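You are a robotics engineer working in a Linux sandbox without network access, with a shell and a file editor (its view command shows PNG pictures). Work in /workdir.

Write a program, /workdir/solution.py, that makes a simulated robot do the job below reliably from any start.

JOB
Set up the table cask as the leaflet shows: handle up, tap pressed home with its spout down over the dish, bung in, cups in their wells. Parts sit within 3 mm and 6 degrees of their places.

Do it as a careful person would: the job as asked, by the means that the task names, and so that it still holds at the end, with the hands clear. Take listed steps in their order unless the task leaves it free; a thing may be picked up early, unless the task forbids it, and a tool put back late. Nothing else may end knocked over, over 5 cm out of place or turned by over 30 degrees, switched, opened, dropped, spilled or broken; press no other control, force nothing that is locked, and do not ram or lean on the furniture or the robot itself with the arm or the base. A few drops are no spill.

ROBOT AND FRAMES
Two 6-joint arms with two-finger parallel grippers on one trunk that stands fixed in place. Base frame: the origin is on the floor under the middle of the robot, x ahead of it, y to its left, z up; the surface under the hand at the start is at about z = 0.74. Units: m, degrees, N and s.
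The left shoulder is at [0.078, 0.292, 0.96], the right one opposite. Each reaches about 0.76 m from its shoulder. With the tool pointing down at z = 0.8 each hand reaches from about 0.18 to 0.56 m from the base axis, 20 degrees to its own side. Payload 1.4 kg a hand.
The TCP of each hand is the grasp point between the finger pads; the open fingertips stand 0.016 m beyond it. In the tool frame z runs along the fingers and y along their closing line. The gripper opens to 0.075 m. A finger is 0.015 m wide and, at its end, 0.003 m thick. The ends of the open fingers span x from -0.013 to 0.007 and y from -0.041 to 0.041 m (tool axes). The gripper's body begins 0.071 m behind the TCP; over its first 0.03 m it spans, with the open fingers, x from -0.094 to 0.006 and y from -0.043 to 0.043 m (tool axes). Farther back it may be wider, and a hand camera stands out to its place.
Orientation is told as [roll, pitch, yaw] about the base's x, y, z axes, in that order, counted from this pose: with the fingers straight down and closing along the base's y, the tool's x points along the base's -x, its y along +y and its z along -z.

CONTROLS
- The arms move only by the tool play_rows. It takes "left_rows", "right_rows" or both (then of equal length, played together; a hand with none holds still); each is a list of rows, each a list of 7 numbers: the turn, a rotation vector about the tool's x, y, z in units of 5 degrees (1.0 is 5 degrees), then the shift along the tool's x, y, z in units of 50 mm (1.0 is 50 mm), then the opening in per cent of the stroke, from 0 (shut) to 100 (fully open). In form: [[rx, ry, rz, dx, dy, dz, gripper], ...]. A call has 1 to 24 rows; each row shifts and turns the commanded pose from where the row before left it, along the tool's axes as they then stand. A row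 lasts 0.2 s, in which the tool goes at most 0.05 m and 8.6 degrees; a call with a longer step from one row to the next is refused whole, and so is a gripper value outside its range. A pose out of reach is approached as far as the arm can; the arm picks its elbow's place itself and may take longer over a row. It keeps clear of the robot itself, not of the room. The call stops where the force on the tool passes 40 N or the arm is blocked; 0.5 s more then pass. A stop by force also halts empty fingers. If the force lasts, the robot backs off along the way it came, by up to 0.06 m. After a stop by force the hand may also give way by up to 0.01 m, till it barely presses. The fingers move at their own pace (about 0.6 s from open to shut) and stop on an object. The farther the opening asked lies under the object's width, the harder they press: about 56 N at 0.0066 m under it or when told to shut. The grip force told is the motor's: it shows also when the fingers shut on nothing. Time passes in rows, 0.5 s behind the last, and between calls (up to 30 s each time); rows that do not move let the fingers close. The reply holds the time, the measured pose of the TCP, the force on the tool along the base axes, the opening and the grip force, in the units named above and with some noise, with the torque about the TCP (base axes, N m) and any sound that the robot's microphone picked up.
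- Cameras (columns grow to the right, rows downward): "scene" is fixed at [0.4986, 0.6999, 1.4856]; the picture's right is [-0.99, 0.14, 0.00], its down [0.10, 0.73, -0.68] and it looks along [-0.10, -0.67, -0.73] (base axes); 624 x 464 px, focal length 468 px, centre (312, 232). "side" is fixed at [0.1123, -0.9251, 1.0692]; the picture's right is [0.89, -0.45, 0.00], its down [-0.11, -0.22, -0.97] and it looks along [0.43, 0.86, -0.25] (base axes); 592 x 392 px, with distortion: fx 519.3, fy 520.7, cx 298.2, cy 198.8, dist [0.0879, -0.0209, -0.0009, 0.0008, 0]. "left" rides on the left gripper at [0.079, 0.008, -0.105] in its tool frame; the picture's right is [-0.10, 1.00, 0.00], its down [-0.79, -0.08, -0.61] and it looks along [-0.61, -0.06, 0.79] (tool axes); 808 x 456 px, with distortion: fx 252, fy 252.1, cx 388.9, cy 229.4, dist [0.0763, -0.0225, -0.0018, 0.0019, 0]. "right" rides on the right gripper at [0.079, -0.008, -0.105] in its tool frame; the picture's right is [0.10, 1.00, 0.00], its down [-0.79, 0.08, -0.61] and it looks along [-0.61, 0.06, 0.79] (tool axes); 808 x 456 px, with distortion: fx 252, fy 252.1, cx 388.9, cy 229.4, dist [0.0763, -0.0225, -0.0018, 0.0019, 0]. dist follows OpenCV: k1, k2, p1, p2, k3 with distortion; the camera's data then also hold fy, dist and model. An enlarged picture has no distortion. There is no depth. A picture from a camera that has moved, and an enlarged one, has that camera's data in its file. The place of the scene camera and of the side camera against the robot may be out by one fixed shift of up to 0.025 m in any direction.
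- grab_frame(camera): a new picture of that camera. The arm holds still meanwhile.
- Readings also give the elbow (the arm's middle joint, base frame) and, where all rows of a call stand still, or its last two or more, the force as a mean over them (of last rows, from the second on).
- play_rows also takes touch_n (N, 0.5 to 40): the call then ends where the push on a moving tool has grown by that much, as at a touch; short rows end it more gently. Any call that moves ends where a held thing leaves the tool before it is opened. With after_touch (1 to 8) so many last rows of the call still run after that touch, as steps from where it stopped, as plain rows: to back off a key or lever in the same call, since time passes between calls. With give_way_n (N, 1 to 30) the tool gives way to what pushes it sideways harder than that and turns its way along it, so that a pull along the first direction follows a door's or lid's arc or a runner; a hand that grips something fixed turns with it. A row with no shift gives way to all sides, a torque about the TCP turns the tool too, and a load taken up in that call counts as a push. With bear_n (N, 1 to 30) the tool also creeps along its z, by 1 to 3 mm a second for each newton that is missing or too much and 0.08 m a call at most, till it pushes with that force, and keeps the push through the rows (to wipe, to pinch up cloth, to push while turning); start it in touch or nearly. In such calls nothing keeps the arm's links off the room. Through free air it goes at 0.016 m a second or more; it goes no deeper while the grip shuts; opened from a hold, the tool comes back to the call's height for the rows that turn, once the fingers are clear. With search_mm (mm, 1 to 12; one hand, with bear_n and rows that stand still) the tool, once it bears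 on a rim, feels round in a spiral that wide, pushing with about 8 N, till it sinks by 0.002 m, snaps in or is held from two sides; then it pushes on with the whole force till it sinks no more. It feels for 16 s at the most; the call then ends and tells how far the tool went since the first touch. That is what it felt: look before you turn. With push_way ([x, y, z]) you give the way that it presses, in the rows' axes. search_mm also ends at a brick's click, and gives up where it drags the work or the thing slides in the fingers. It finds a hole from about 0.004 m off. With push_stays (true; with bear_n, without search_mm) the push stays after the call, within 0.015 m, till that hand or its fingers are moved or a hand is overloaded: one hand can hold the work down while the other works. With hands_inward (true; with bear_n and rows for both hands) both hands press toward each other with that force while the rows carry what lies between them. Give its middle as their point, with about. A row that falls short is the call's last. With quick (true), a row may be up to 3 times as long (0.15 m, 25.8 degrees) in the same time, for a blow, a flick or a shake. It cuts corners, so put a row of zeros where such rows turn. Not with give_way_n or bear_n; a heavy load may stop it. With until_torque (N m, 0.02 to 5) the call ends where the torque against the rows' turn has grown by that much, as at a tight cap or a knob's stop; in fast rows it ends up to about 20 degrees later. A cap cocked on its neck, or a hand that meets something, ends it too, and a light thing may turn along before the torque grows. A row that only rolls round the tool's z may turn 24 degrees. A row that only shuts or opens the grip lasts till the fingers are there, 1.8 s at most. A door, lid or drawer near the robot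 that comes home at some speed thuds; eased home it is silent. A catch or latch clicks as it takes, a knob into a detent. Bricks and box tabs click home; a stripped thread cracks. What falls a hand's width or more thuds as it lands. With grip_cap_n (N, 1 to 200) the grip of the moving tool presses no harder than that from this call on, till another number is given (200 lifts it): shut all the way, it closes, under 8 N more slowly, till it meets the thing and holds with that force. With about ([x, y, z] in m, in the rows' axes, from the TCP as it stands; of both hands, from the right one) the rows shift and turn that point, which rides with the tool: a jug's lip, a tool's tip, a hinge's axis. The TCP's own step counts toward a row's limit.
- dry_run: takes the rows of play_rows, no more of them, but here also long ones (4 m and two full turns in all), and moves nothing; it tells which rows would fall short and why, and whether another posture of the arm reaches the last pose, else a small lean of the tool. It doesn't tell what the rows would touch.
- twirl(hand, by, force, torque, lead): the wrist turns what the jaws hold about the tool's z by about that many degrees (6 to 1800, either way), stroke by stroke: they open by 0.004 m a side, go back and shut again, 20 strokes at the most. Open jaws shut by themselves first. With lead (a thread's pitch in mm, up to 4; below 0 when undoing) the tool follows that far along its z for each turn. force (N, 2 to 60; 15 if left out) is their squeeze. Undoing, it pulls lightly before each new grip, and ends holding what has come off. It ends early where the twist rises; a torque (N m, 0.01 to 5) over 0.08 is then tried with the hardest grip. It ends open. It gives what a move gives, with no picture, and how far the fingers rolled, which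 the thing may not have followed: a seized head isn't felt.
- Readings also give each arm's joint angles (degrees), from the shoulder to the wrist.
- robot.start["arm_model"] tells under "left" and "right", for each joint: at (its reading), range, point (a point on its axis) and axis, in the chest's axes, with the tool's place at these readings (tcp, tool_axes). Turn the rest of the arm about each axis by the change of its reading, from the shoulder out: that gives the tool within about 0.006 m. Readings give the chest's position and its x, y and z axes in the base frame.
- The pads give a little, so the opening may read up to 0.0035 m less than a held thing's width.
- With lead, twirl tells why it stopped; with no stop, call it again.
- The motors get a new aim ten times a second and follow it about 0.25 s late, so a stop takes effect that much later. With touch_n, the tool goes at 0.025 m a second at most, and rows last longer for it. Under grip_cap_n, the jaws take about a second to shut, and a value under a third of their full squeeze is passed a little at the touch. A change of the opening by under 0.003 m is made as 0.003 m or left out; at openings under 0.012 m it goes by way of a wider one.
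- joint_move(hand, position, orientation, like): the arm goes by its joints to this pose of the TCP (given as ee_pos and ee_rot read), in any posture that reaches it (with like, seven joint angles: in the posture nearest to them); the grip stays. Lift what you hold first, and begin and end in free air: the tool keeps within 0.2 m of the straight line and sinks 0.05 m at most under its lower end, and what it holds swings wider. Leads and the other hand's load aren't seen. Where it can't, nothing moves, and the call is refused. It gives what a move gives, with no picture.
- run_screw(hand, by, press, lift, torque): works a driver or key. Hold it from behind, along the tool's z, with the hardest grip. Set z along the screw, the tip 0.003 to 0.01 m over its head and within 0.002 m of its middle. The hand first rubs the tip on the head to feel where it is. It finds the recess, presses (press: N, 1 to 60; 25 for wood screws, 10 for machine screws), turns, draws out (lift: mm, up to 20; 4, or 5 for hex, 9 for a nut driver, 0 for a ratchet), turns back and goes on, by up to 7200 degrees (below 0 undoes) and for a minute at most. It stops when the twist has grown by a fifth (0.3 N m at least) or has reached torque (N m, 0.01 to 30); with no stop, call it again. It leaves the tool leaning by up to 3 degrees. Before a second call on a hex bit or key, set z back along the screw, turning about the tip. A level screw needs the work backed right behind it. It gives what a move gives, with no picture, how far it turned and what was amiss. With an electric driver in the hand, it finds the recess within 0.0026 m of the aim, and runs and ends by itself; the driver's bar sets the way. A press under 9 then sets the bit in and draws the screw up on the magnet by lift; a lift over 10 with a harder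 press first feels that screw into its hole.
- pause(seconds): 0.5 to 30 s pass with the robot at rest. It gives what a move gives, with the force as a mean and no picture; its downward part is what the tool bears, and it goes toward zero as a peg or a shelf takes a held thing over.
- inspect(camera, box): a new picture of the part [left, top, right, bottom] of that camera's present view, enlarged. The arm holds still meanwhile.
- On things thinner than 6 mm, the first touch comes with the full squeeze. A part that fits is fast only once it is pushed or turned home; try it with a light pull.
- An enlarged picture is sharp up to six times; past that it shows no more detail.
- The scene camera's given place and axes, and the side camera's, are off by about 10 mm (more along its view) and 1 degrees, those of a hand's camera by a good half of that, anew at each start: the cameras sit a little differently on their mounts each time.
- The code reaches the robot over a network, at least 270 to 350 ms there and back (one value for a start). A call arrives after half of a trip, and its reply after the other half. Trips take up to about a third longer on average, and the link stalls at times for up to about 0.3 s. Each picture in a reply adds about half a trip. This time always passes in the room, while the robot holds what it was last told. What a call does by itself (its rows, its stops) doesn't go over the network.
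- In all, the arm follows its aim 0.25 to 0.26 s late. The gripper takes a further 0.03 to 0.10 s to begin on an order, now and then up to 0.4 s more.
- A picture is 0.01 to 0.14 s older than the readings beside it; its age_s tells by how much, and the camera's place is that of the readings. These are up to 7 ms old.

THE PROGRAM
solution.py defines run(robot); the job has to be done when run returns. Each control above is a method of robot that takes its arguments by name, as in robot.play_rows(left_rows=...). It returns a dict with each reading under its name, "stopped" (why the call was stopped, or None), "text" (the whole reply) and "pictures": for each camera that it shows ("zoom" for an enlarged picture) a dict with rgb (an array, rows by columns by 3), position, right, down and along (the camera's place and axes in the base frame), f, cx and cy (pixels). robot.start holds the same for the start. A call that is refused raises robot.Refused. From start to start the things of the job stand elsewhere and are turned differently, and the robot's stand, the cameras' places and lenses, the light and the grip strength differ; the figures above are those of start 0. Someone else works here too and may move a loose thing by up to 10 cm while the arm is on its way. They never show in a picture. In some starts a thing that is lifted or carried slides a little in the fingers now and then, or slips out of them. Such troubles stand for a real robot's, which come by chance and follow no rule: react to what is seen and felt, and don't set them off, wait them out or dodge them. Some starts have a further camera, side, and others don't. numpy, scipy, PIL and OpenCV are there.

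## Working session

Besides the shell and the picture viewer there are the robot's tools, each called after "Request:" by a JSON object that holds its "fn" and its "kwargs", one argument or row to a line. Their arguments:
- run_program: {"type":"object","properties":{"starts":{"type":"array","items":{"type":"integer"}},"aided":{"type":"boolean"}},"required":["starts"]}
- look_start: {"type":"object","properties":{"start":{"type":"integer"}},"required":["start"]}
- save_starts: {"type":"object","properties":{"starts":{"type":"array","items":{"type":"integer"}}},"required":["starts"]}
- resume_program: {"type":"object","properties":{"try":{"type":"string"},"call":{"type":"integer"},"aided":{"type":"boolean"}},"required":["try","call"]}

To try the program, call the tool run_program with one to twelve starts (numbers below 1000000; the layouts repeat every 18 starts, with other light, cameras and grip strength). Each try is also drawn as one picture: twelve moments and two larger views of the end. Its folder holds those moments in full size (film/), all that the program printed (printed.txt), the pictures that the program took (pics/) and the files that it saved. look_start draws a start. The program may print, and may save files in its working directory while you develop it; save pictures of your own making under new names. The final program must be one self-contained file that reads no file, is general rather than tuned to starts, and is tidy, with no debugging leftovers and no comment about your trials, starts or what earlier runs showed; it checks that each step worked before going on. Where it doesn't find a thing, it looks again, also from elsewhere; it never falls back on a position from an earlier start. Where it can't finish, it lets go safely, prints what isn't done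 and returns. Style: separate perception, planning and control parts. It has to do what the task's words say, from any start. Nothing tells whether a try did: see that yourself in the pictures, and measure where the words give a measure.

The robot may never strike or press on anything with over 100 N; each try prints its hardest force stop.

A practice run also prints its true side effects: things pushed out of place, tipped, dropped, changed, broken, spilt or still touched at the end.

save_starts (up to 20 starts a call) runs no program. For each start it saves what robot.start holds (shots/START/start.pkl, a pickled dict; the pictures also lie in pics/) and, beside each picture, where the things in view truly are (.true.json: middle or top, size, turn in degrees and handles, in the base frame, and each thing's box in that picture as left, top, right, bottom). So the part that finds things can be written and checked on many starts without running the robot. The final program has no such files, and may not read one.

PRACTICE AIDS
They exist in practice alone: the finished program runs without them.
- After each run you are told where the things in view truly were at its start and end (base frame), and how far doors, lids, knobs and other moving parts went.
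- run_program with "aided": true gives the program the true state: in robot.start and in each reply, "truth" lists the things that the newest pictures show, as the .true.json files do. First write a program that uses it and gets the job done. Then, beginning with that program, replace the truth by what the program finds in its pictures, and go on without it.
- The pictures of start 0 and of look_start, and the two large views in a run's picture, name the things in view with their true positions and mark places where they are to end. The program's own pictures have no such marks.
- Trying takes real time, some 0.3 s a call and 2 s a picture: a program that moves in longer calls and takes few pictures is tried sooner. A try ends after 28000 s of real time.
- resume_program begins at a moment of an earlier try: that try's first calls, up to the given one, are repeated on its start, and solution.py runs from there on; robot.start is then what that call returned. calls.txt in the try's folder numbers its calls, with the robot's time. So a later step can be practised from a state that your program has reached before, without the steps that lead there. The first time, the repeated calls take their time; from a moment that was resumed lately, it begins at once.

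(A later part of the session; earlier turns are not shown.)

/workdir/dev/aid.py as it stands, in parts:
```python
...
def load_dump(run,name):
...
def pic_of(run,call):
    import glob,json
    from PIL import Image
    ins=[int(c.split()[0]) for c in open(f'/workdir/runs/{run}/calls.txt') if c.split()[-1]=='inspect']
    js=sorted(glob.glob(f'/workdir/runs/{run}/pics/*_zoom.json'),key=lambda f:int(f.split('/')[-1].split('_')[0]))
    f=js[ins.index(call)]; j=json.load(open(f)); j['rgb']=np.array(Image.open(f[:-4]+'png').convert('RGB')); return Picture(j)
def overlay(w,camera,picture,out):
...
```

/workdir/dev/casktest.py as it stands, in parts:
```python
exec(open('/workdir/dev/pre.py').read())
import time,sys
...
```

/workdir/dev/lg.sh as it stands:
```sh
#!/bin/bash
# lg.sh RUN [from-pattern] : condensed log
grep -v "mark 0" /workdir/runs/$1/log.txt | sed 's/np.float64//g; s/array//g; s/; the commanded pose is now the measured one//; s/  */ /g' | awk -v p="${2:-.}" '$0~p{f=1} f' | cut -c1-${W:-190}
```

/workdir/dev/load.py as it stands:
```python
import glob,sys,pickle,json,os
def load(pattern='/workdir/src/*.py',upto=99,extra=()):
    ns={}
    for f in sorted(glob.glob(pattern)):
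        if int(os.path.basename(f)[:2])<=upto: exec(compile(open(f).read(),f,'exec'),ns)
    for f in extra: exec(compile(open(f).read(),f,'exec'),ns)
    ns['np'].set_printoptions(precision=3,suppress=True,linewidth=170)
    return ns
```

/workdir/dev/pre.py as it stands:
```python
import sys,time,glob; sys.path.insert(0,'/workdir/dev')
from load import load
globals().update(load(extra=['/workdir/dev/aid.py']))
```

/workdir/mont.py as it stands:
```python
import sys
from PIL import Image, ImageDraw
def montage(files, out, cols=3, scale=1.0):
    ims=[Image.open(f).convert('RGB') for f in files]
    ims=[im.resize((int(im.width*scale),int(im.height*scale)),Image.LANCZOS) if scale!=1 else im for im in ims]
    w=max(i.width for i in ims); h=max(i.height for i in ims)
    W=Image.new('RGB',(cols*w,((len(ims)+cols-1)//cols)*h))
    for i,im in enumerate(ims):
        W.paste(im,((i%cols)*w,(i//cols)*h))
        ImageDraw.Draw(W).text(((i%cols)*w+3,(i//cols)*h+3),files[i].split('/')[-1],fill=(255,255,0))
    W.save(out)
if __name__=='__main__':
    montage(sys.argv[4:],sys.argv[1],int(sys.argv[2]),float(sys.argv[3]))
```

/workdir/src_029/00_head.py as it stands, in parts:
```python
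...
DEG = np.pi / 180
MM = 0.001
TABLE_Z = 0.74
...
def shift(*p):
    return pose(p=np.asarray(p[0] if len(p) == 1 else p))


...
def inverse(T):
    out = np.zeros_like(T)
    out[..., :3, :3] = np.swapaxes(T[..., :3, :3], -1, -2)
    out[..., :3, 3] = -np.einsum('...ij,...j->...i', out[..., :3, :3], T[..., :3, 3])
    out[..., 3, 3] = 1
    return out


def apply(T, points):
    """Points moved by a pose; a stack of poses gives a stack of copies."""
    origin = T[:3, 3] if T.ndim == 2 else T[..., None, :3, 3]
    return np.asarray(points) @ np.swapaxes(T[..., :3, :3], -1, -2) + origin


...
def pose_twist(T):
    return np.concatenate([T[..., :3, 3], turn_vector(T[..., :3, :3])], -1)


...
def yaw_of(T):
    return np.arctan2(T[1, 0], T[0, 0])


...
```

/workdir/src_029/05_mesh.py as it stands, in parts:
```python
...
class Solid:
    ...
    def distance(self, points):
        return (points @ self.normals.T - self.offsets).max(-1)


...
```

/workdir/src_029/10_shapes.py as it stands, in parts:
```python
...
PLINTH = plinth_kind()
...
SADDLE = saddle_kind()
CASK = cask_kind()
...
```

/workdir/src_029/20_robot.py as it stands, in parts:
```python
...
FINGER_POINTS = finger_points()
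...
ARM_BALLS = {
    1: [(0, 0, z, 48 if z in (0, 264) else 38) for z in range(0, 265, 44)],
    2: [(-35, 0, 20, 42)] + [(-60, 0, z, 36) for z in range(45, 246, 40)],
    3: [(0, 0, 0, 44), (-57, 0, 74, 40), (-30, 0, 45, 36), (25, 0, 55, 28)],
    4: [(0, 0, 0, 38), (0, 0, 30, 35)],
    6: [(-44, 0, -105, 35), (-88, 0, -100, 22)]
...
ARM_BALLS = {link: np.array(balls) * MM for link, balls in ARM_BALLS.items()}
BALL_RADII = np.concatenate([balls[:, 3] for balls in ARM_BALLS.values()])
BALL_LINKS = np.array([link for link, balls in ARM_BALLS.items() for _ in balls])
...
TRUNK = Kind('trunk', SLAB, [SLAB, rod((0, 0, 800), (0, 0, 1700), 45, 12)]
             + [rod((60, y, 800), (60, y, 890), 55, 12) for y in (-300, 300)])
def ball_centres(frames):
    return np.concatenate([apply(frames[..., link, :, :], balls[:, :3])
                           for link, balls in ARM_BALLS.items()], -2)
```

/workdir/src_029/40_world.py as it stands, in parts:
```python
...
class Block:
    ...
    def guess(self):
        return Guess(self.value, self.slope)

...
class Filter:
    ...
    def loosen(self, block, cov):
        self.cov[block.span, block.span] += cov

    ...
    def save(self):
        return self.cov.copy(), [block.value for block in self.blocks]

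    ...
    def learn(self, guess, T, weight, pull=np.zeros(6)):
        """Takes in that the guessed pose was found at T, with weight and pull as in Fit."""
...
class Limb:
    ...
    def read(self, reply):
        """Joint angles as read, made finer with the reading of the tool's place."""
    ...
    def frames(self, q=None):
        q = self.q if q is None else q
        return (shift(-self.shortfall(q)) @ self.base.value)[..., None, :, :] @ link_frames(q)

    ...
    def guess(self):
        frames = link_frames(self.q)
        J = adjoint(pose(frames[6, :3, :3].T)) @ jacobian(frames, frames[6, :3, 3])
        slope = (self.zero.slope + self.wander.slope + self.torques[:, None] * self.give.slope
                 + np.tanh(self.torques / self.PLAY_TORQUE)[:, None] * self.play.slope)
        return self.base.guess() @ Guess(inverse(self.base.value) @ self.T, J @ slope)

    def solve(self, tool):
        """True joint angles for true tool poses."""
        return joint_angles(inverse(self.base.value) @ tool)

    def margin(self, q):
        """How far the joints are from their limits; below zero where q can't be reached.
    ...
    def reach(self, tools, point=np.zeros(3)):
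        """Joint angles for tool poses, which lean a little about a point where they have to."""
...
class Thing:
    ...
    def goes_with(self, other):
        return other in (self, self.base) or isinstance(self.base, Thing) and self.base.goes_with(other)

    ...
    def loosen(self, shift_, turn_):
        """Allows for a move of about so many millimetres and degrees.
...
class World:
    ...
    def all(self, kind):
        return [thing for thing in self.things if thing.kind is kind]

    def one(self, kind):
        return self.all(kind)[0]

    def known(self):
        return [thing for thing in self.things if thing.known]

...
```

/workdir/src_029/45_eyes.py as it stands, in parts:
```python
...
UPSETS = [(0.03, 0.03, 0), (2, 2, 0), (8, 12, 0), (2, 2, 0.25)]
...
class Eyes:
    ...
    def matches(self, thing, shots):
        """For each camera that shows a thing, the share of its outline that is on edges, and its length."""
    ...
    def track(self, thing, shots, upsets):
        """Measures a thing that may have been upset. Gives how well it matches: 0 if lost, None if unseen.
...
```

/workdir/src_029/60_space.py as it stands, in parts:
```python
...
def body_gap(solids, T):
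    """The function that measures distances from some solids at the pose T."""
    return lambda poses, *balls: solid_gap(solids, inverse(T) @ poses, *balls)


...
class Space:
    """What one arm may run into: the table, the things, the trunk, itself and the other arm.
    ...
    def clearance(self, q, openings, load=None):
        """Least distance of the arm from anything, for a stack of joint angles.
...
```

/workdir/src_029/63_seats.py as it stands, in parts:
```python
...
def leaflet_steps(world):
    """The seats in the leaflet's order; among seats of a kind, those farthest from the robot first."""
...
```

```bash
cd /workdir && export OMP_NUM_THREADS=1 && cat > /tmp/t1.py <<'E'
exec(open('/workdir/dev/pre.py').read())
np.set_printoptions(precision=2,suppress=True,linewidth=170)
for mode in ('plain','loose','contact'):
    w,d=load_dump('029_start34','w0558t')
    l=w.limbs[0]; th=l.held; seat=leaflet_steps(w)[6]; e=Eyes(None,w)
    cams={c.name:c for c in w.cameras}
    shots=[(cams['side'],pic_of('029_start34',557)),(cams['left'],pic_of('029_start34',558))]
    tw=lambda:pose_twist(inverse(seat.T)@th.T)/np.repeat([MM,DEG],3)
    if mode!='plain': th.loosen(2,1.5); seat.base.loosen(0.5,0.4)
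    if mode=='contact':
        g=(seat.base.guess()@seat.place).inverse()@th.guess()
        T=g.T.copy(); T[2,3]=11*MM
        a=np.r_[g.T[2,:3],0,0,0]
        w.filter.learn(g,T,np.outer(a,a)/(0.1*MM)**2)
    for k in range(3):
        for o in (w.one(PLINTH),w.one(CASK),*w.all(SADDLE)): e.track(o,shots,UPSETS[:2])
        m=e.track(th,shots,UPSETS)
        print(mode,tw(),round(m,2),{c.name:round(v[0],2) for c,v in e.matches(th,shots).items()},(th.place.value[:3,3]/MM))
    if mode!='loose': overlay(w,*shots[1],f'/tmp/o_{mode}.png'); overlay(w,*shots[0],f'/tmp/os_{mode}.png')
E
python /tmp/t1.py; python mont.py /tmp/m.png 2 1 /tmp/o_plain.png /tmp/o_contact.png /tmp/os_plain.png /tmp/os_contact.png
```

```text
plain [ 1.05  0.72 12.62  0.24 -0.58 17.99] 0.92 {'side': np.float64(0.94), 'left': np.float64(0.89)} [28.17  0.95 26.36]
plain [ 1.01  0.73 12.65  0.24 -0.59 17.99] 0.92 {'side': np.float64(0.94), 'left': np.float64(0.9)} [28.16  0.95 26.35]
plain [ 0.98  0.73 12.67  0.24 -0.6  17.98] 0.92 {'side': np.float64(0.95), 'left': np.float64(0.89)} [28.16  0.94 26.34]
loose [ 1.02  0.76 12.63  0.24 -0.55 17.99] 0.91 {'side': np.float64(0.94), 'left': np.float64(0.89)} [28.2   0.96 26.33]
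loose [ 0.98  0.76 12.66  0.25 -0.56 17.99] 0.92 {'side': np.float64(0.94), 'left': np.float64(0.9)} [28.19  0.95 26.32]
loose [ 0.94  0.76 12.68  0.25 -0.58 17.98] 0.92 {'side': np.float64(0.94), 'left': np.float64(0.9)} [28.18  0.94 26.31]
contact [ 3.71  1.77 11.38  0.16 -0.64 18.01] 0.9 {'side': np.float64(0.87), 'left': np.float64(0.93)} [27.17  0.3  29.1 ]
contact [ 3.63  1.78 11.48  0.2  -0.67 18.  ] 0.91 {'side': np.float64(0.9), 'left': np.float64(0.93)} [27.15  0.34 29.04]
contact [ 3.56  1.78 11.53  0.21 -0.64 18.01] 0.92 {'side': np.float64(0.9), 'left': np.float64(0.93)} [27.15  0.36 29.02]
```

View /tmp/m.png

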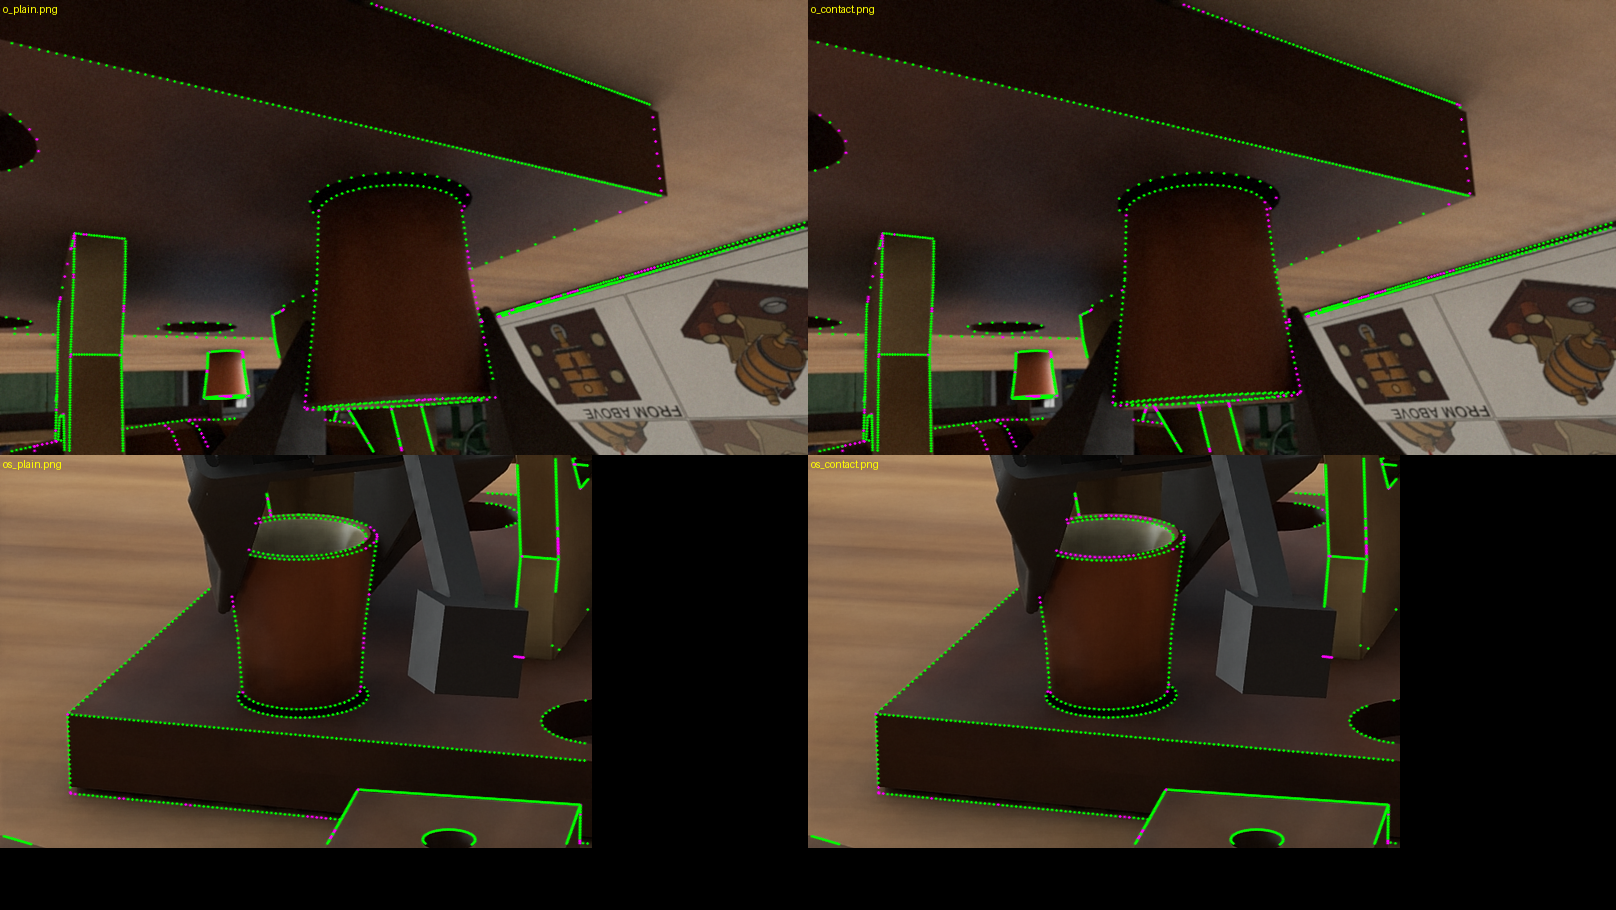

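```bash
cd /workdir && W=210 dev/lg.sh 029_start24 'FILL tap' | grep -v TRUTH | awk '/FILL bung/{exit} {print}' | head -75; ls runs/029_start24/*.pkl | xargs -n1 basename | tr '\n' ' '
```

```text
 332 724 FILL tap [0.497 0.117 0.844]
 332 724 plan ('left', 'T', (40.9), 48, ([11., 1., 28.]), ([-1. , -0.2, -0. ])) 11s
 350 776 track tap main 0.91 ['scene', 'side', 'left'] [ 1.8 3.8 2.3 0.1 -0.1 6.5]
 350 776 picked 45.9 [-1.8 1.9 -3.8 7.2 -0.9 0.1]
 350 776 plan ('left', 'T', (34.9), 48, ([15., 0., 30.]), ([-1., -0., 0.])) 1s
 351 782 STOPPED play_rows row 12 (left hand): the held thing left the tool
 352 783 TROUBLE stopped in row 12 (left hand): the held thing left the tool @ ['travel', 'follow', 'play']
 358 785 identify scene tap [0.583 0.359] -> None
 359 785 identify scene tap [0.603 0.413] -> None
 362 785 identify scene tap [0.419 0.339] -> ('tap', ([0.423, 0.317, 0.749]), 146, ([ 1. , 0.2, -0. ]))
 362 785 FILL tap [0.497 0.117 0.844]
 362 785 plan ('left', 'A', (34.9), 4, ([19., 21., 28.]), ([-1. , -0.2, 0. ])) 8s
 376 832 picked 3.9 [-3.4 0.1 -0.4 -0.3 0.1 -0. ]
 376 832 plan ('left', 'A', (31.3), 6, ([19., 24., 28.]), ([-1. , -0.2, 0. ])) 1s
 381 842 put down tap air [-2.3 5.6 -1.1 0.7 0.3 0.1]
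 381 842 plan ('right', '', (23.1), 18, ([-0., -1., 43.]), ([ 0., -0., -1.])) 4s
 402 893 picked 16.7 [ 0.4 0. -0.8 0.4 -0.2 -2.5]
 402 893 plan ('right', '', (20.4), 19, ([-1., -1., 44.]), ([ 0., 0., -1.])) 1s
 447 1014 line_up J3 10 rocks 11.82 seen 14.68
 470 1082 line_up J3 10 rocks 14.69 seen 15.57
 493 1151 line_up J3 10 rocks 13.15 seen 13.85
 515 1218 line_up J3 10 rocks 14.04 seen 13.45
 538 1286 line_up J3 10 rocks 14.42 seen 13.88
 560 1353 line_up J3 10 rocks 17.64 seen 18.40
 563 1360 helper left most 17 [ 0.3 -0.9 -0.3] pusher 97
 567 1365 pushed [-3.3 6.4 11. 0.8 0.7 -0. ] cask [ 1.4 0.9 -4.4 0.8 -0.7 -1. ] sad [-0.2, 0.1]
 571 1372 pushed [-3.3 6.7 11.1 0.7 0.6 -0.1] cask [ 1.3 0.9 -4.3 0.9 -0.7 -1. ] sad [-0.2, 0.1]
 575 1380 pushed [-3.2 7.1 11.1 0.6 0.8 -0.5] cask [ 1.4 0.8 -4.3 0.8 -0.7 -0.8] sad [-0.2, 0.1]
 575 1380 tap False at 12 N drift 4
 595 1444 line_up J3 10 rocks 16.96 seen 12.38
 617 1512 line_up J3 10 rocks 17.00 seen 15.90
 639 1578 line_up J3 10 rocks 17.63 seen 16.48
 662 1647 line_up J3 10 rocks 17.26 seen 16.84
 684 1714 line_up J3 10 rocks 16.42 seen 16.74
 707 1782 line_up J3 10 rocks 15.60 seen 15.29
 711 1790 helper left most 17 [ 0.3 -0.9 -0.3] pusher 98
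 715 1795 pushed [ 1.9 8.8 11. 1.1 -0. 1.2] cask [ 1.2 0.3 -2.9 0.4 -0.7 -0.4] sad [-0.2, 0.1]
 719 1802 pushed [ 1.9 8.9 11.1 1. -0. 1. ] cask [ 1.3 0.3 -2.9 0.4 -0.7 -0.4] sad [-0.2, 0.1]
 723 1810 pushed [ 1.8 8.8 11.1 0.9 0. 0.9] cask [ 1.2 0.4 -2.9 0.5 -0.7 -0.2] sad [-0.2, 0.1]
 723 1810 tap False at 12 N drift 3
 742 1873 line_up J3 10 rocks 16.33 seen 12.07
 764 1940 line_up J3 10 rocks 15.84 seen 15.29
 787 2008 line_up J3 10 rocks 17.01 seen 16.25
 810 2077 line_up J3 10 rocks 17.84 seen 16.16
 833 2145 TROUBLE the tap has slid in the fingers @ ['run', 'enter', 'check_grip']
 843 2160 FILL tap [0.498 0.117 0.844]
 843 2160 plan ('left', 'A', (28.0), 4, ([ 3., 29., 28.]), ([ 0.5, -0.9, -0. ])) 6s
 862 2223 lag right [-2. 0.8 1.8 1. -0.2 -3.3] path [[55, 55, 123, -89, 44, 24], [-19, 6, 105, 20, 24, 10], [-50, -7, 96, 63, 9, 2], [-75, -15, 100, 80, 0, 0]] t: 2223.3
 867 2229 picked 4.1 [ 0. 0.1 0.7 0.2 -1.7 0.1]
 867 2229 plan ('left', 'A', (24.1), 6, ([ 3., 28., 28.]), ([ 0.5, -0.9, 0. ])) 1s
 872 2238 put down tap air [ 2.8 1.9 -1.1 0.3 -0.4 0.5]
 872 2238 plan ('right', '', (16.6), 18, ([ 0., 0., 43.]), ([-0. , -0.2, -1. ])) 1s
 881 2258 track tap main 0.78 ['right'] [-0.1 -0.1 -0. 0. 0. -0. ]
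 895 2296 track tap main 0.84 ['scene', 'side', 'right'] [-6. 0.7 -0.9 0.6 0.6 0. ]
 895 2296 picked 16.3 [12.4 0. -1.4 0.4 2.1 0.7]
 895 2296 plan ('right', '', (11.1), 18, ([ -3., -11., 46.]), ([-0. , -0.2, -1. ])) 1s
 935 2406 line_up J3 10 rocks 0.88 seen 1.15
 949 2461 line_up J3 10 rocks 1.34 seen 2.29
 955 2474 line_up J3 2 rocks 0.15 seen 0.47
 957 2480 helper left most 22 [ 0.2 -0.7 -0.7] pusher 63
 962 2485 pushed [ 0.7 0.1 4.5 -0.4 0.6 0.2] cask [ 1.3 -0.5 0.7 -0.3 -1. -0.5] sad [-2.4, 0.2]
 967 2493 pushed [ 0.4 0.2 1.6 -0. 0.5 -0. ] cask [ 1.4 -0.7 1.7 -0.5 -1. -0.5] sad [-2.8, 0.2]
 972 2501 pushed [ 0.4 -0.1 1.5 -0.3 0.4 0.3] cask [ 1.2 -0.7 1.1 -0.4 -0.9 -0.4] sad [-2.7, 0.2]
 977 2509 pushed [ 0.4 0.1 1.4 -0.2 0.5 0.4] cask [ 1.2 -0.6 0.7 -0.3 -0.8 -0.3] sad [-2.6, 0.2]
 982 2517 pushed [ 0.3 0.2 1.4 -0.3 0.5 0.5] cask [ 1.2 -0.5 0.6 -0.2 -0.8 -0.2] sad [-2.5, 0.2]
 987 2525 pushed [ 0.4 0.1 1.4 -0.3 0.4 0.7] cask [ 1.1 -0.4 0.2 -0.1 -0.7 -0.1] sad [-2.3, 0.2]
 992 2533 pushed [ 0.4 -0.1 1.3 -0.5 0.6 0.8] cask [ 1.1 -0. -0.4 0.1 -0.6 -0.1] sad [-0.9, 0.2]
 997 2541 pushed [ 0.3 0. 1.8 -0.9 0.5 0.7] cask [ 0.9 0.1 -1.2 0.2 -0.5 -0. ] sad [-0.6, 0.2]
1002 2550 pushed [ 0.3 -0. 1.5 -1. 0.7 1.2] cask [ 0.8 0.3 -2. 0.4 -0.4 0. ] sad [-0.4, 0.2]
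1007 2558 pushed [ 0.4 0.1 1.5 -1.1 0.6 1. ] cask [ 0.7 0.7 -2.9 0.5 -0.2 -0.1] sad [-0.2, 0.2]
1008 2566 SOUND heard: snap
1012 2566 pushed [ 0.1 -0.1 -0. -0.2 -0.1 0.9] cask [ 0.3 0.5 -3. 0.4 0.1 -0.1] sad [-0.2, 0.2]
1012 2566 tap True at 37 N drift 3
1030 2580 => 0.2 mm 0.8 deg [-0.1 0. 0.2 0.3 0.1 0.7]
w0059s.pkl w0123.pkl w0161.pkl w0200.pkl w0230.pkl w0253t.pkl w0257.pkl w0261t.pkl w0265.pkl w0332.pkl w0352t.pkl w0362.pkl w0563p.pkl w0711p.pkl w0833t.pkl w0843.pkl w0957p.pkl w1030.pkl w1070.pkl w1089t.pkl w1092.pkl w1110.pkl w1151.pkl w1193.pkl w1233.pkl 
```

```bash
cd /workdir && export OMP_NUM_THREADS=1 && cat > /tmp/t1.py <<'E'
exec(open('/workdir/dev/pre.py').read())
np.set_printoptions(precision=2,suppress=True,linewidth=170)
for name in ('w0563p','w0711p','w0833t','w0957p'):
    w,d=load_dump('029_start24',name)
    l=w.limbs[1]; o=w.limbs[0]; th=l.held; seat=leaflet_steps(w)[4]
    print(name,'q',l.q/DEG,'read',l.reading/DEG,'aim',l.aim/DEG,'zero',l.zero.value/DEG,'margin',l.margin(l.q)/DEG)
    for h in (0,10,19):
        tool=shift(seat.up*h*MM)@seat.T@inverse(th.place.value)
        q=l.reach(tool,apply(th.place.value,seat.tip)); print('  h',h,q/DEG,l.margin(q)/DEG,l.margin(l.solve(tool))/DEG,Space(w,l).clearance(q[None],l.opening)/MM)
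    a,b=ball_centres(l.frames()),ball_centres(o.frames())
    D=cdist(a,b)-BALL_RADII[:,None]-BALL_RADII; i,j=np.unravel_index(D.argmin(),D.shape); print('  other arm',D.min()/MM,BALL_LINKS[i],BALL_LINKS[j])
    for link,balls in ARM_BALLS.items():
        if link>1:
            c=apply(l.frames()[link],balls[:,:3]); dd=np.array([s.distance(c)-balls[:,3] for s in TRUNK.solids])
            print('  trunk',link,(dd.min(1)/MM).round())
    c=ball_centres(l.frames()); hand,up=BALL_LINKS==6,BALL_LINKS<3
    print('  self',(cdist(c[hand],c[up])-BALL_RADII[hand,None]-BALL_RADII[up]).min()/MM, l.T[:3,3],l.T[:3,2],l.T[:3,0])
E
python /tmp/t1.py; grep -n "" runs/029_start24/calls.txt | sed -n '430,436p' | cut -c1-200
```

```text
w0563p q [ 52.38  59.57 111.4  -87.09  34.22  24.93] read [ 52.57  59.33 111.3  -82.49  34.2   27.1 ] aim [ 52.13  59.44 109.68 -82.12  33.82  27.16] zero [-0.27 -0.    0.17 -5.   -0.3  -2.17] margin -0.08908347420952731
  h 0 [ 51.42  59.52 109.65 -82.23  33.67  25.1 ] 4.7740139623818525 4.755333811433787 [-6.4]
  h 10 [ 52.15  58.78 112.04 -83.91  34.4   25.05] 3.091196579300334 3.074125910347241 [-6.45]
  h 19 [ 52.84  58.16 114.14 -85.41  35.09  25.01] 1.5888818610704931 1.5731208962480077 [-6.5]
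  other arm 200.66017939346364 6 6
  trunk 2 [ 44. 137. 226. 274.]
  trunk 3 [ 36. 160. 230. 261.]
  trunk 4 [ 87. 211. 309. 262.]
  trunk 6 [142. 275. 367. 249.]
  self 58.36626030135197 [0.45 0.11 0.85] [0.95 0.31 0.09] [-0.07  0.48 -0.88]
w0711p q [ 52.59  59.87 111.58 -88.17  35.78  22.34] read [ 52.61  59.66 111.5  -83.52  35.91  24.6 ] aim [ 51.8   60.18 110.07 -82.8   35.65  25.08] zero [-0.27 -0.03  0.11 -4.97 -0.32 -2.17] margin -1.165212645687029
  h 0 [ 51.78  60.27 109.4  -83.98  34.77  24.77] 3.0218511449883017 3.003196004352699 [-7.63]
  h 10 [ 52.53  59.55 111.78 -85.67  35.51  24.7 ] 1.3272512944910326 1.310214333032218 [-7.63]
  h 19 [ 53.17  58.55 114.04 -86.58  36.    24.52] 0.423028589902019 -0.20206475679502908 [-6.91]
  other arm 201.46913377017054 6 6
  trunk 2 [ 42. 136. 225. 272.]
  trunk 3 [ 34. 158. 229. 259.]
  trunk 4 [ 85. 209. 308. 261.]
  trunk 6 [144. 273. 364. 254.]
  self 57.81839144063427 [0.45 0.1  0.85] [0.95 0.28 0.1 ] [-0.04  0.45 -0.89]
w0833t q [ 52.9   59.22 113.55 -88.39  36.21  25.74] read [ 52.96  59.1  113.53 -83.7   36.42  27.7 ] aim [ 52.34  61.28 114.46 -81.21  36.51  24.96] zero [-0.26 -0.04  0.03 -4.97 -0.3  -2.17] margin -1.3859299696498275
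  h 0 [ 52.09  60.83 109.15 -85.27  35.77  24.75] 1.731940901792064 1.7133700188038339 [-8.16]
  h 10 [ 52.85  60.11 111.51 -86.97  36.52  24.67] 0.02933586854338108 0.012388143422433235 [-8.11]
  h 19 [ 53.3   58.44 114.21 -86.9   36.55  25.29] 0.10119716971814491 -1.5075697117682545 [-5.54]
  other arm 207.24040067630767 6 6
  trunk 2 [ 36. 134. 220. 275.]
  trunk 3 [ 28. 153. 222. 258.]
  trunk 4 [ 79. 203. 301. 259.]
  trunk 6 [135. 266. 357. 247.]
  self 57.66215203453068 [0.44 0.1  0.85] [0.96 0.28 0.08] [-0.07  0.49 -0.87]
w0957p q [ 52.75  51.77 111.33 -63.75  33.03  18.18] read [ 52.84  51.57 111.16 -59.02  33.29  20.3 ] aim [ 52.82  51.26 109.64 -59.82  33.18  19.94] zero [-0.24 -0.01  0.01 -4.98 -0.26 -2.15] margin 23.246096726041767
  h 0 [ 51.69  52.7  109.89 -63.66  31.37  17.64] 23.342631616327754 23.32566569332421 [1.43]
  h 10 [ 52.42  51.74 112.33 -65.07  32.09  17.78] 21.92916426345155 21.91375345488026 [1.47]
  h 19 [ 53.11  50.92 114.47 -66.32  32.77  17.9 ] 20.683281108652423 20.6691310355114 [1.52]
  other arm 181.2860101420131 6 6
  trunk 2 [ 62. 128. 233. 270.]
  trunk 3 [ 54. 164. 240. 255.]
  trunk 4 [ 90. 217. 319. 258.]
  trunk 6 [129. 268. 377. 260.]
  self 58.769966752424295 [0.45 0.1  0.83] [ 0.94  0.33 -0.13] [-0.19  0.17 -0.97]
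430:430 963.4 s play_rows
431:431 969.1 s play_rows
432:432 970.1 s play_rows
433:433 975.7 s play_rows
434:434 976.7 s play_rows
435:435 982.4 s play_rows
436:436 983.4 s play_rows
```

```bash
cd /workdir && export OMP_NUM_THREADS=1 && cat >> dev/aid.py <<'E'
def near_what(w,l,q=None,limit=12):
    q=l.q if q is None else q; fr=l.frames(q); out=[]
    for th in w.known():
        if th.goes_with(l): continue
        g=body_gap(th.kind.solids,th.T)
        for link,balls in ARM_BALLS.items():
            if link>1:
                c=apply(inverse(th.T)@fr[link],balls[:,:3]); dd=np.min([s.distance(c) for s in th.kind.solids],0)-balls[:,3]
                if dd.min()<limit*MM: out.append((th.kind.name,link,round(dd.min()/MM,1),(balls[dd.argmin()]/MM).round().tolist()))
        x=min(g(fr[6][None]@shift(s*l.opening/2*Y),p)[0] for s,p in FINGER_POINTS.items())
        if x<limit*MM: out.append((th.kind.name,'finger',round(x/MM,1)))
    for link,balls in ARM_BALLS.items():
        dd=apply(fr[link],balls[:,:3])[:,2]-balls[:,3]-TABLE_Z
        if dd.min()<limit*MM: out.append(('table',link,round(dd.min()/MM,1),(balls[dd.argmin()]/MM).round().tolist()))
        if link>1:
            dd=np.min([s.distance(apply(fr[link],balls[:,:3])) for s in TRUNK.solids],0)-balls[:,3]
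            if dd.min()<limit*MM: out.append(('trunk',link,round(dd.min()/MM,1),(balls[dd.argmin()]/MM).round().tolist()))
    return out
E
cat > /tmp/t1.py <<'E'
exec(open('/workdir/dev/pre.py').read())
np.set_printoptions(precision=2,suppress=True,linewidth=170)
for name in ('w0563p','w0711p','w0957p'):
    w,d=load_dump('029_start24',name)
    l=w.limbs[1]; th=l.held; seat=leaflet_steps(w)[4]
    print(name,near_what(w,l),inverse(th.place.value)[:3,3]/MM,inverse(th.place.value)[:3,:3].T)
    tool=seat.T@inverse(th.place.value); print('  goal',near_what(w,l,l.reach(tool)))
E
python /tmp/t1.py; W=210 dev/lg.sh 029_start24 | awk '$1>=400 && $1<=450'
```

```text
w0563p [('table', 6, np.float64(0.0), [98.0, -15.0, -118.0, 6.0])] [-0.52 -1.06 43.36] [[-0.44 -0.9  -0.05]
 [-0.9   0.44  0.  ]
 [ 0.02  0.05 -1.  ]]
  goal [('table', 6, np.float64(-4.4), [98.0, -15.0, -118.0, 6.0])]
w0711p [('table', 6, np.float64(-3.0), [98.0, -15.0, -118.0, 6.0])] [-0.5  -1.08 43.14] [[-0.45 -0.89 -0.08]
 [-0.89  0.45  0.  ]
 [ 0.03  0.07 -1.  ]]
  goal [('table', 6, np.float64(-5.6), [98.0, -15.0, -118.0, 6.0])]
w0957p [('table', 6, np.float64(5.0), [98.0, -15.0, -118.0, 6.0])] [ -2.52 -11.41  45.48] [[-0.21 -0.97  0.13]
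 [-0.98  0.21 -0.  ]
 [-0.02 -0.12 -0.99]]
  goal [('table', 6, np.float64(3.4), [98.0, -15.0, -118.0, 6.0])]
 402 893 picked 16.7 [ 0.4 0. -0.8 0.4 -0.2 -2.5]
 402 893 plan ('right', '', (20.4), 19, ([-1., -1., 44.]), ([ 0., 0., -1.])) 1s
 447 1014 line_up J3 10 rocks 11.82 seen 14.68
```

```bash
cd /workdir && ls runs | sed 's/_.*//' | uniq -c | tr '\n' ' '; echo; grep -H "left the tool" runs/*/log.txt | grep STOPPED | sed 's#runs/##; s#/log.txt##' | cut -c1-100; echo; W=200 dev/lg.sh 029_start30 | head -50 | grep -v identify
```

```text
      1 002       1 003       3 004       3 005       1 006       4 007       1 008       1 009       1 010       2 011       4 012       2 013       3 014       2 015       4 016       3 017       1 018       1 019       6 020       1 021       1 022       1 023       1 024      12 025       3 026      12 027       1 028      12 029       1 030 
020_start0: 234    535 STOPPED stopped in row 6 (right hand): the held thing left the tool; the comm
020_start4:  86    165 STOPPED stopped in row 7 (left hand): the held thing left the tool; the comma
020_start5: 434   1113 STOPPED stopped in row 6 (right hand): the held thing left the tool; the comm
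020_start5: 540   1412 STOPPED stopped in row 24 (left hand): the held thing left the tool; the comm
025_start20: 442   1031 STOPPED play_rows row 19 (right hand): the held thing left the tool
025_start20: 499   1161 STOPPED play_rows row 11 (right hand): the held thing left the tool
025_start22: 328    756 STOPPED play_rows row 9 (right hand): the held thing left the tool
027_start25: 477   1040 STOPPED play_rows row 8 (right hand): the held thing left the tool
027_start29: 552   1286 STOPPED play_rows row 10 (left hand): the held thing left the tool
027_start30: 654   1454 STOPPED play_rows row 16 (right hand): the held thing left the tool
027_start32: 279    577 STOPPED play_rows row 5 (right hand): the held thing left the tool
027_start38:1316   3233 STOPPED play_rows row 4 (right hand): the held thing left the tool
029_start24: 351    782 STOPPED play_rows row 12 (left hand): the held thing left the tool
029_start30:  81    177 STOPPED play_rows row 9 (left hand): the held thing left the tool

 59 97 find_handle [-0.8 -0.5 0.2 0.1 -0. -0. ]
 59 97 survey missing [] off: 
 63 97 FILL saddle [0.594 0.083 0.764]
 63 97 plan ('left', 'T', (15.4), 12, ([-4., -0., 36.]), ([ 0.3, 0. , -1. ])) 27s
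 80 171 picked 11.2 [ 1.1 -0.4 -1.1 0.4 0.2 0.2]
 80 171 plan ('left', 'T', (12.7), 13, ([-6., -0., 37.]), ([ 0.3, -0. , -1. ])) 3s
 81 177 STOPPED play_rows row 9 (left hand): the held thing left the tool
 82 178 TROUBLE stopped in row 9 (left hand): the held thing left the tool @ ['travel', 'follow', 'play']
 93 180 TRUTH cask saddle [0.52 0.241 0.764] off [-86. -92. -25.]
 93 180 TRUTH cask saddle [0.606 0.333 0.789] off [-0. -0. 0.]
 94 180 TRUTH cask saddle [0.52 0.241 0.764] off [-86. -92. -25.]
 94 180 TRUTH cask saddle [0.606 0.333 0.789] off [-0. -0. 0.]
 99 180 FILL saddle [0.595 0.082 0.764]
 99 180 plan None 1s
 99 180 TROUBLE no way to bring the saddle @ ['attempt', 'fill', 'bring']
 99 180 FILL saddle [0.595 0.082 0.764]
 99 180 plan None 1s
```

```bash
cd /workdir && export OMP_NUM_THREADS=1 && cat > /tmp/t1.py <<'E'
exec(open('/workdir/dev/pre.py').read())
np.set_printoptions(precision=2,suppress=True,linewidth=170)
from PIL import Image
w,d=load_dump('029_start30','w0099')
pl=w.one(PLINTH)
for s in w.all(SADDLE): print(s.middle, s.base, s.tumbled, '\n',(inverse(pl.T)@s.T)[:3]*[1,1,1,1000])
print(pl.T[:3,3],yaw_of(pl.T)/DEG)
ins=[int(c.split()[0]) for c in open('/workdir/runs/029_start30/calls.txt') if c.split()[-1]=='inspect']
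for c in [c for c in ins if 92<c<100]:
    p=pic_of('029_start30',c); Image.fromarray(p.rgb).save(f'/tmp/c{c}.png'); print(c)
E
python /tmp/t1.py; python mont.py /tmp/m.png 3 0.8 /tmp/c9[3-9].png
```

```text
[0.52 0.24 0.76] None True 
 [[  -0.45   -0.33    0.83 -175.31]
 [   0.87    0.02    0.49  -31.59]
 [  -0.18    0.94    0.28   14.59]]
[0.61 0.33 0.79] <Thing object at 0x7fa1dc9a35c0> False 
 [[  -0.97   -0.25   -0.   -250.34]
 [   0.25   -0.97   -0.     58.64]
 [   0.     -0.      1.     16.87]]
[0.52 0.09 0.74] -97.07111717388968
93
94
95
96
97
98
99
```

View /tmp/m.png

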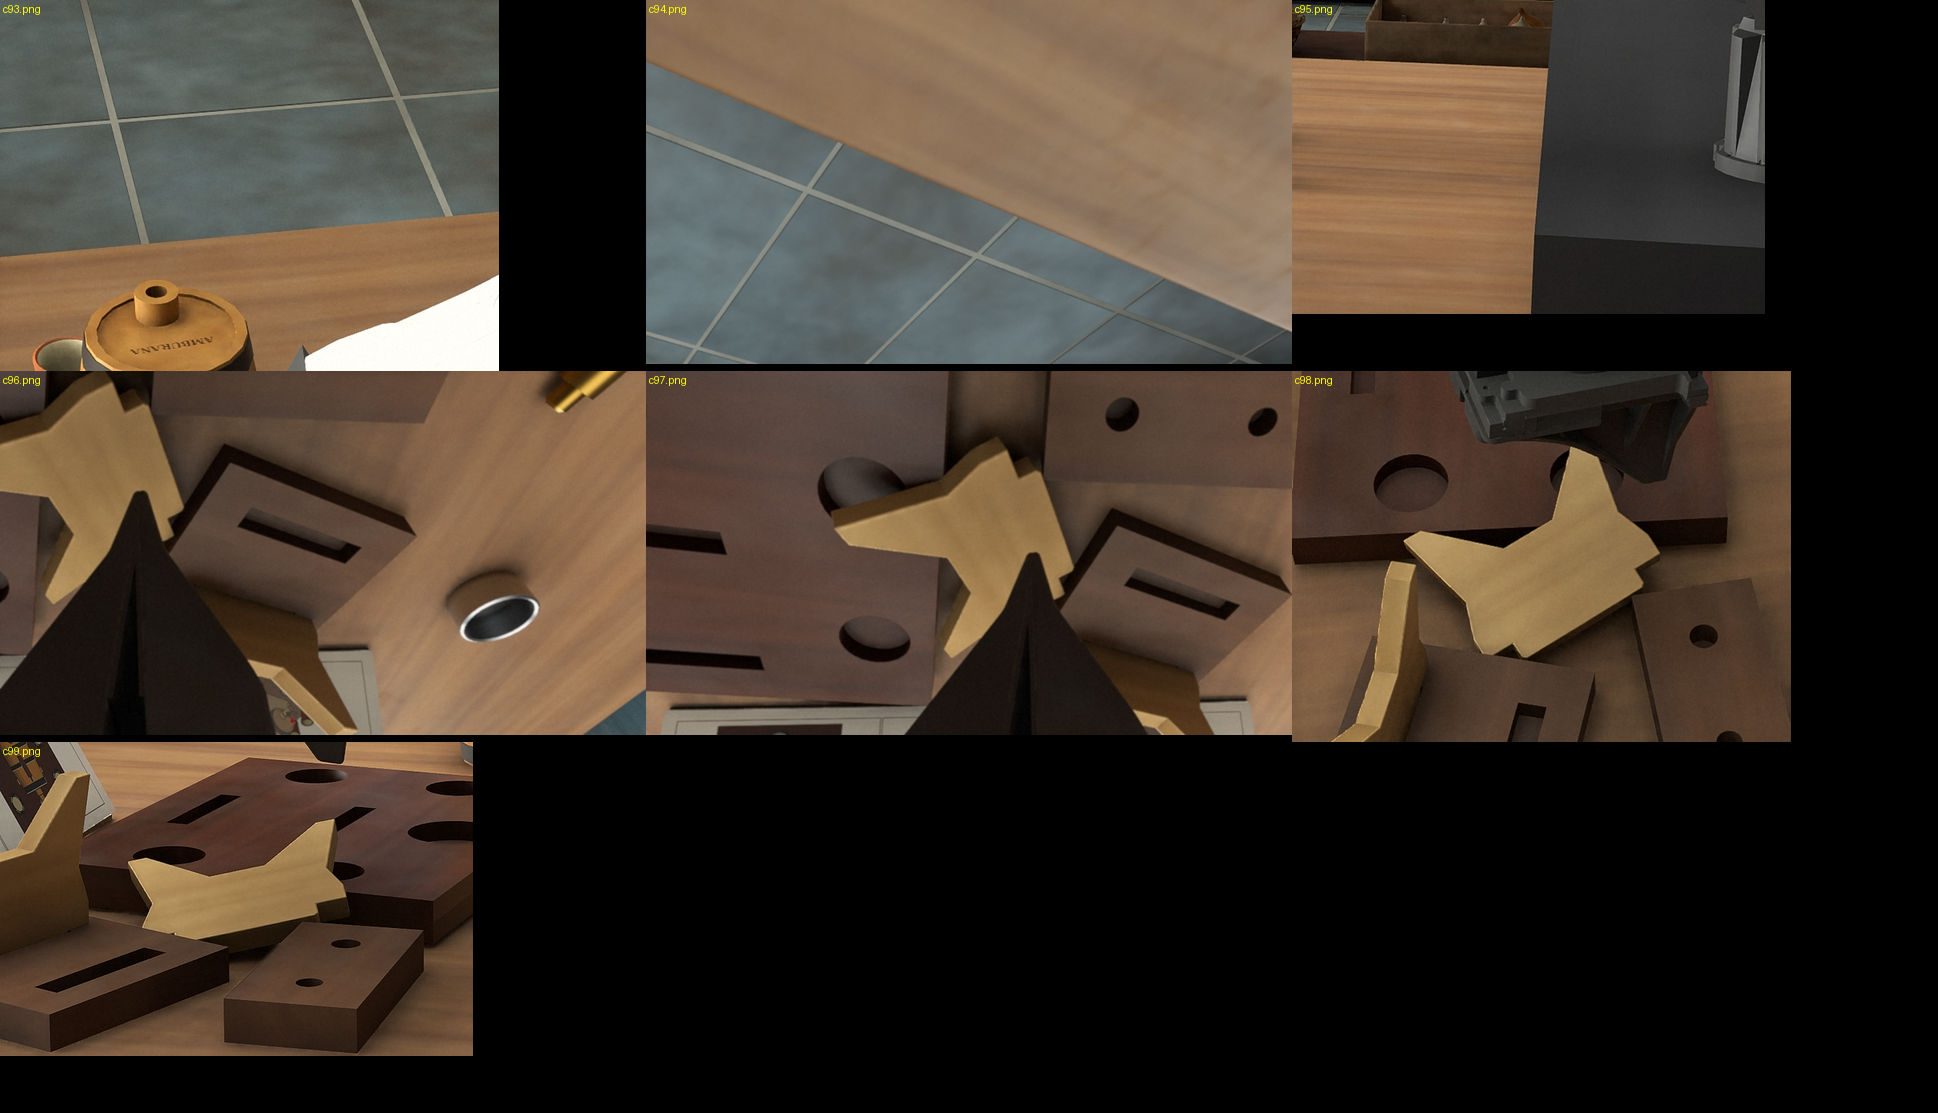

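```bash
cd /workdir && grep -H " lag " runs/02[79]*/log.txt | sed 's#runs/##; s#/log.txt##; s/path.*//; s/  */ /g' | awk '{k=$1; n[k]++; if(n[k]<=5) print}' | cut -c1-90 | head -50; grep -c " lag " runs/02[79]*/log.txt | sed 's#runs/##; s#/log.txt##' | tr '\n' ' '
```

```text
027_start25: 103 214 lag left [ 0.2 0.2 -0.8 -1.3 0.6 -3.7] 
027_start25: 108 221 lag left [ 0.4 0.3 -0.9 -2.2 0.2 -4.2] 
027_start25: 331 704 lag right [ 0.1 1.4 -1.5 3.1 -0.1 0.1] 
027_start25: 436 944 lag left [-1.2 -2.6 -2.7 9.4 -3.1 -0.6] 
027_start25: 437 949 lag left [-1.5 -3.2 -3.2 14.6 -6. -0.3] 
027_start28: 81 180 lag left [ 0.6 -0.1 -0.6 -3.2 0.4 -1.3] 
027_start28: 698 1680 lag left [-0.4 -0.5 0.9 1.9 1.1 4.9] 
027_start28: 704 1691 lag left [-1.8 -0.7 1. 2. 3.9 5.8] 
027_start28: 709 1698 lag left [-3.4 -0.2 0.1 2.1 4.2 5.6] 
027_start28: 852 1991 lag left [-1.1 -1.7 -3.5 1.2 -8.2 1.3] 
027_start29: 88 174 lag left [ 0.6 -0.2 0.4 -0. 0.2 -5. ] 
027_start29: 93 180 lag left [ 0.8 -0. -0.3 -1.5 0.3 -5.2] 
027_start29: 98 186 lag left [ 0.8 0. -0.6 -3.2 0.3 -4.9] 
027_start29:1231 2883 lag left [-1.4 -3.1 -0.7 3.6 -0.3 -0.1] 
027_start29:1234 2889 lag left [-1. -3.2 -0.6 3.4 1.8 -0. ] 
027_start29:1237 2894 lag left [-1. -3.3 -0.4 3.2 1.8 -0. ] 
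027_start29:1243 2904 lag left [-1. -3.3 -0. 2.4 1.2 0.2] 
027_start29:1246 2910 lag left [-0.9 -3.2 -0.1 2.5 1.1 0.2] 
027_start29:1249 2915 lag left [-0.8 -3.3 -0.1 2.7 1. 0.1] 
027_start29:1255 2925 lag left [-0.8 -3.2 -0.1 2.5 0.8 0.1] 
027_start29:1258 2930 lag left [-0.7 -3.2 -0.2 2.8 0.8 0.1] 
027_start29:1261 2936 lag left [-0.7 -3.2 -0.2 2.8 0.8 0.1] 
027_start29:1267 2946 lag left [-0.7 -3.1 -0.2 2.6 0.5 0.1] 
027_start29:1270 2951 lag left [-0.6 -3.2 -0.2 2.8 0.5 0.1] 
027_start29:1273 2957 lag left [-0.6 -3.2 -0.2 2.9 0.4 0.1] 
027_start29:1279 2966 lag left [-0.5 -3.2 -0.1 2.7 0.4 0.1] 
027_start29:1282 2972 lag left [-0.5 -3.2 -0.2 2.8 0.4 0.1] 
027_start29:1285 2977 lag left [-0.5 -3.2 -0.2 2.8 0.4 0.1] 
027_start29:1291 2987 lag left [-0.5 -3.2 -0.2 2.6 0.4 0.1] 
027_start29:1294 2992 lag left [-0.5 -3.1 -0.2 2.8 0.4 0.1] 
027_start29:1297 2998 lag left [-0.5 -3.1 -0.2 2.8 0.3 0.1] 
027_start29:1303 3007 lag left [-0.5 -3.1 -0.2 2.6 0.3 0.1] 
027_start29:1306 3012 lag left [-0.5 -3.2 -0.1 2.7 0.3 0.1] 
027_start29:1309 3018 lag left [-0.5 -3.2 -0.1 2.6 0.3 0.1] 
027_start29:1315 3027 lag left [-0.4 -3.1 -0.1 2.4 0.3 0.2] 
027_start29:1318 3032 lag left [-0.4 -3.2 -0.1 2.4 0.3 0.1] 
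027_start29:1321 3038 lag left [-0.4 -3.1 -0.1 2.5 0.4 0.2] 
027_start29:1327 3047 lag left [-0.4 -3.2 -0.1 2.4 0.3 0.1] 
027_start29:1330 3052 lag left [-0.4 -3.1 -0.2 2.5 0.4 0.1] 
027_start29:1333 3058 lag left [-0.3 -3.1 -0.2 2.5 0.4 0.1] 
027_start29:1339 3068 lag left [-0.3 -3.2 -0.1 2.3 0.4 0.1] 
027_start29:1342 3073 lag left [-0.3 -3.2 -0.1 2.4 0.3 0.1] 
027_start29:1345 3078 lag left [-0.2 -3.2 -0.2 2.5 0.4 0.1] 
027_start29:1351 3088 lag left [-0.3 -3.2 -0.1 2.5 0.3 -0. ] 
027_start29:1354 3094 lag left [-0.3 -3.2 -0.2 2.5 0.3 0.1] 
027_start29:1357 3099 lag left [-0.3 -3.2 -0.2 2.5 0.4 0.1] 
027_start29:1363 3109 lag left [-0.3 -3.2 -0.1 2.5 0.3 0.1] 
027_start29:1366 3114 lag left [-0.3 -3.2 -0.1 2.4 0.3 0.1] 
027_start29:1369 3120 lag left [-0.2 -3.2 -0.2 2.5 0.3 0.1] 
027_start29:1375 3130 lag left [-0.2 -3.2 -0.1 2.4 0.3 0.2] 
027_start19:0 027_start23:0 027_start25:6 027_start26:0 027_start28:6 027_start29:45 027_start30:2 027_start32:2 027_start33:0 027_start35:2 027_start38:42 027_start39:4 029_start24:3 029_start25:2 029_start26:0 029_start27:2 029_start28:1 029_start29:2 029_start30:0 029_start31:84 029_start32:2 029_start33:0 029_start34:0 029_start38:0 
```

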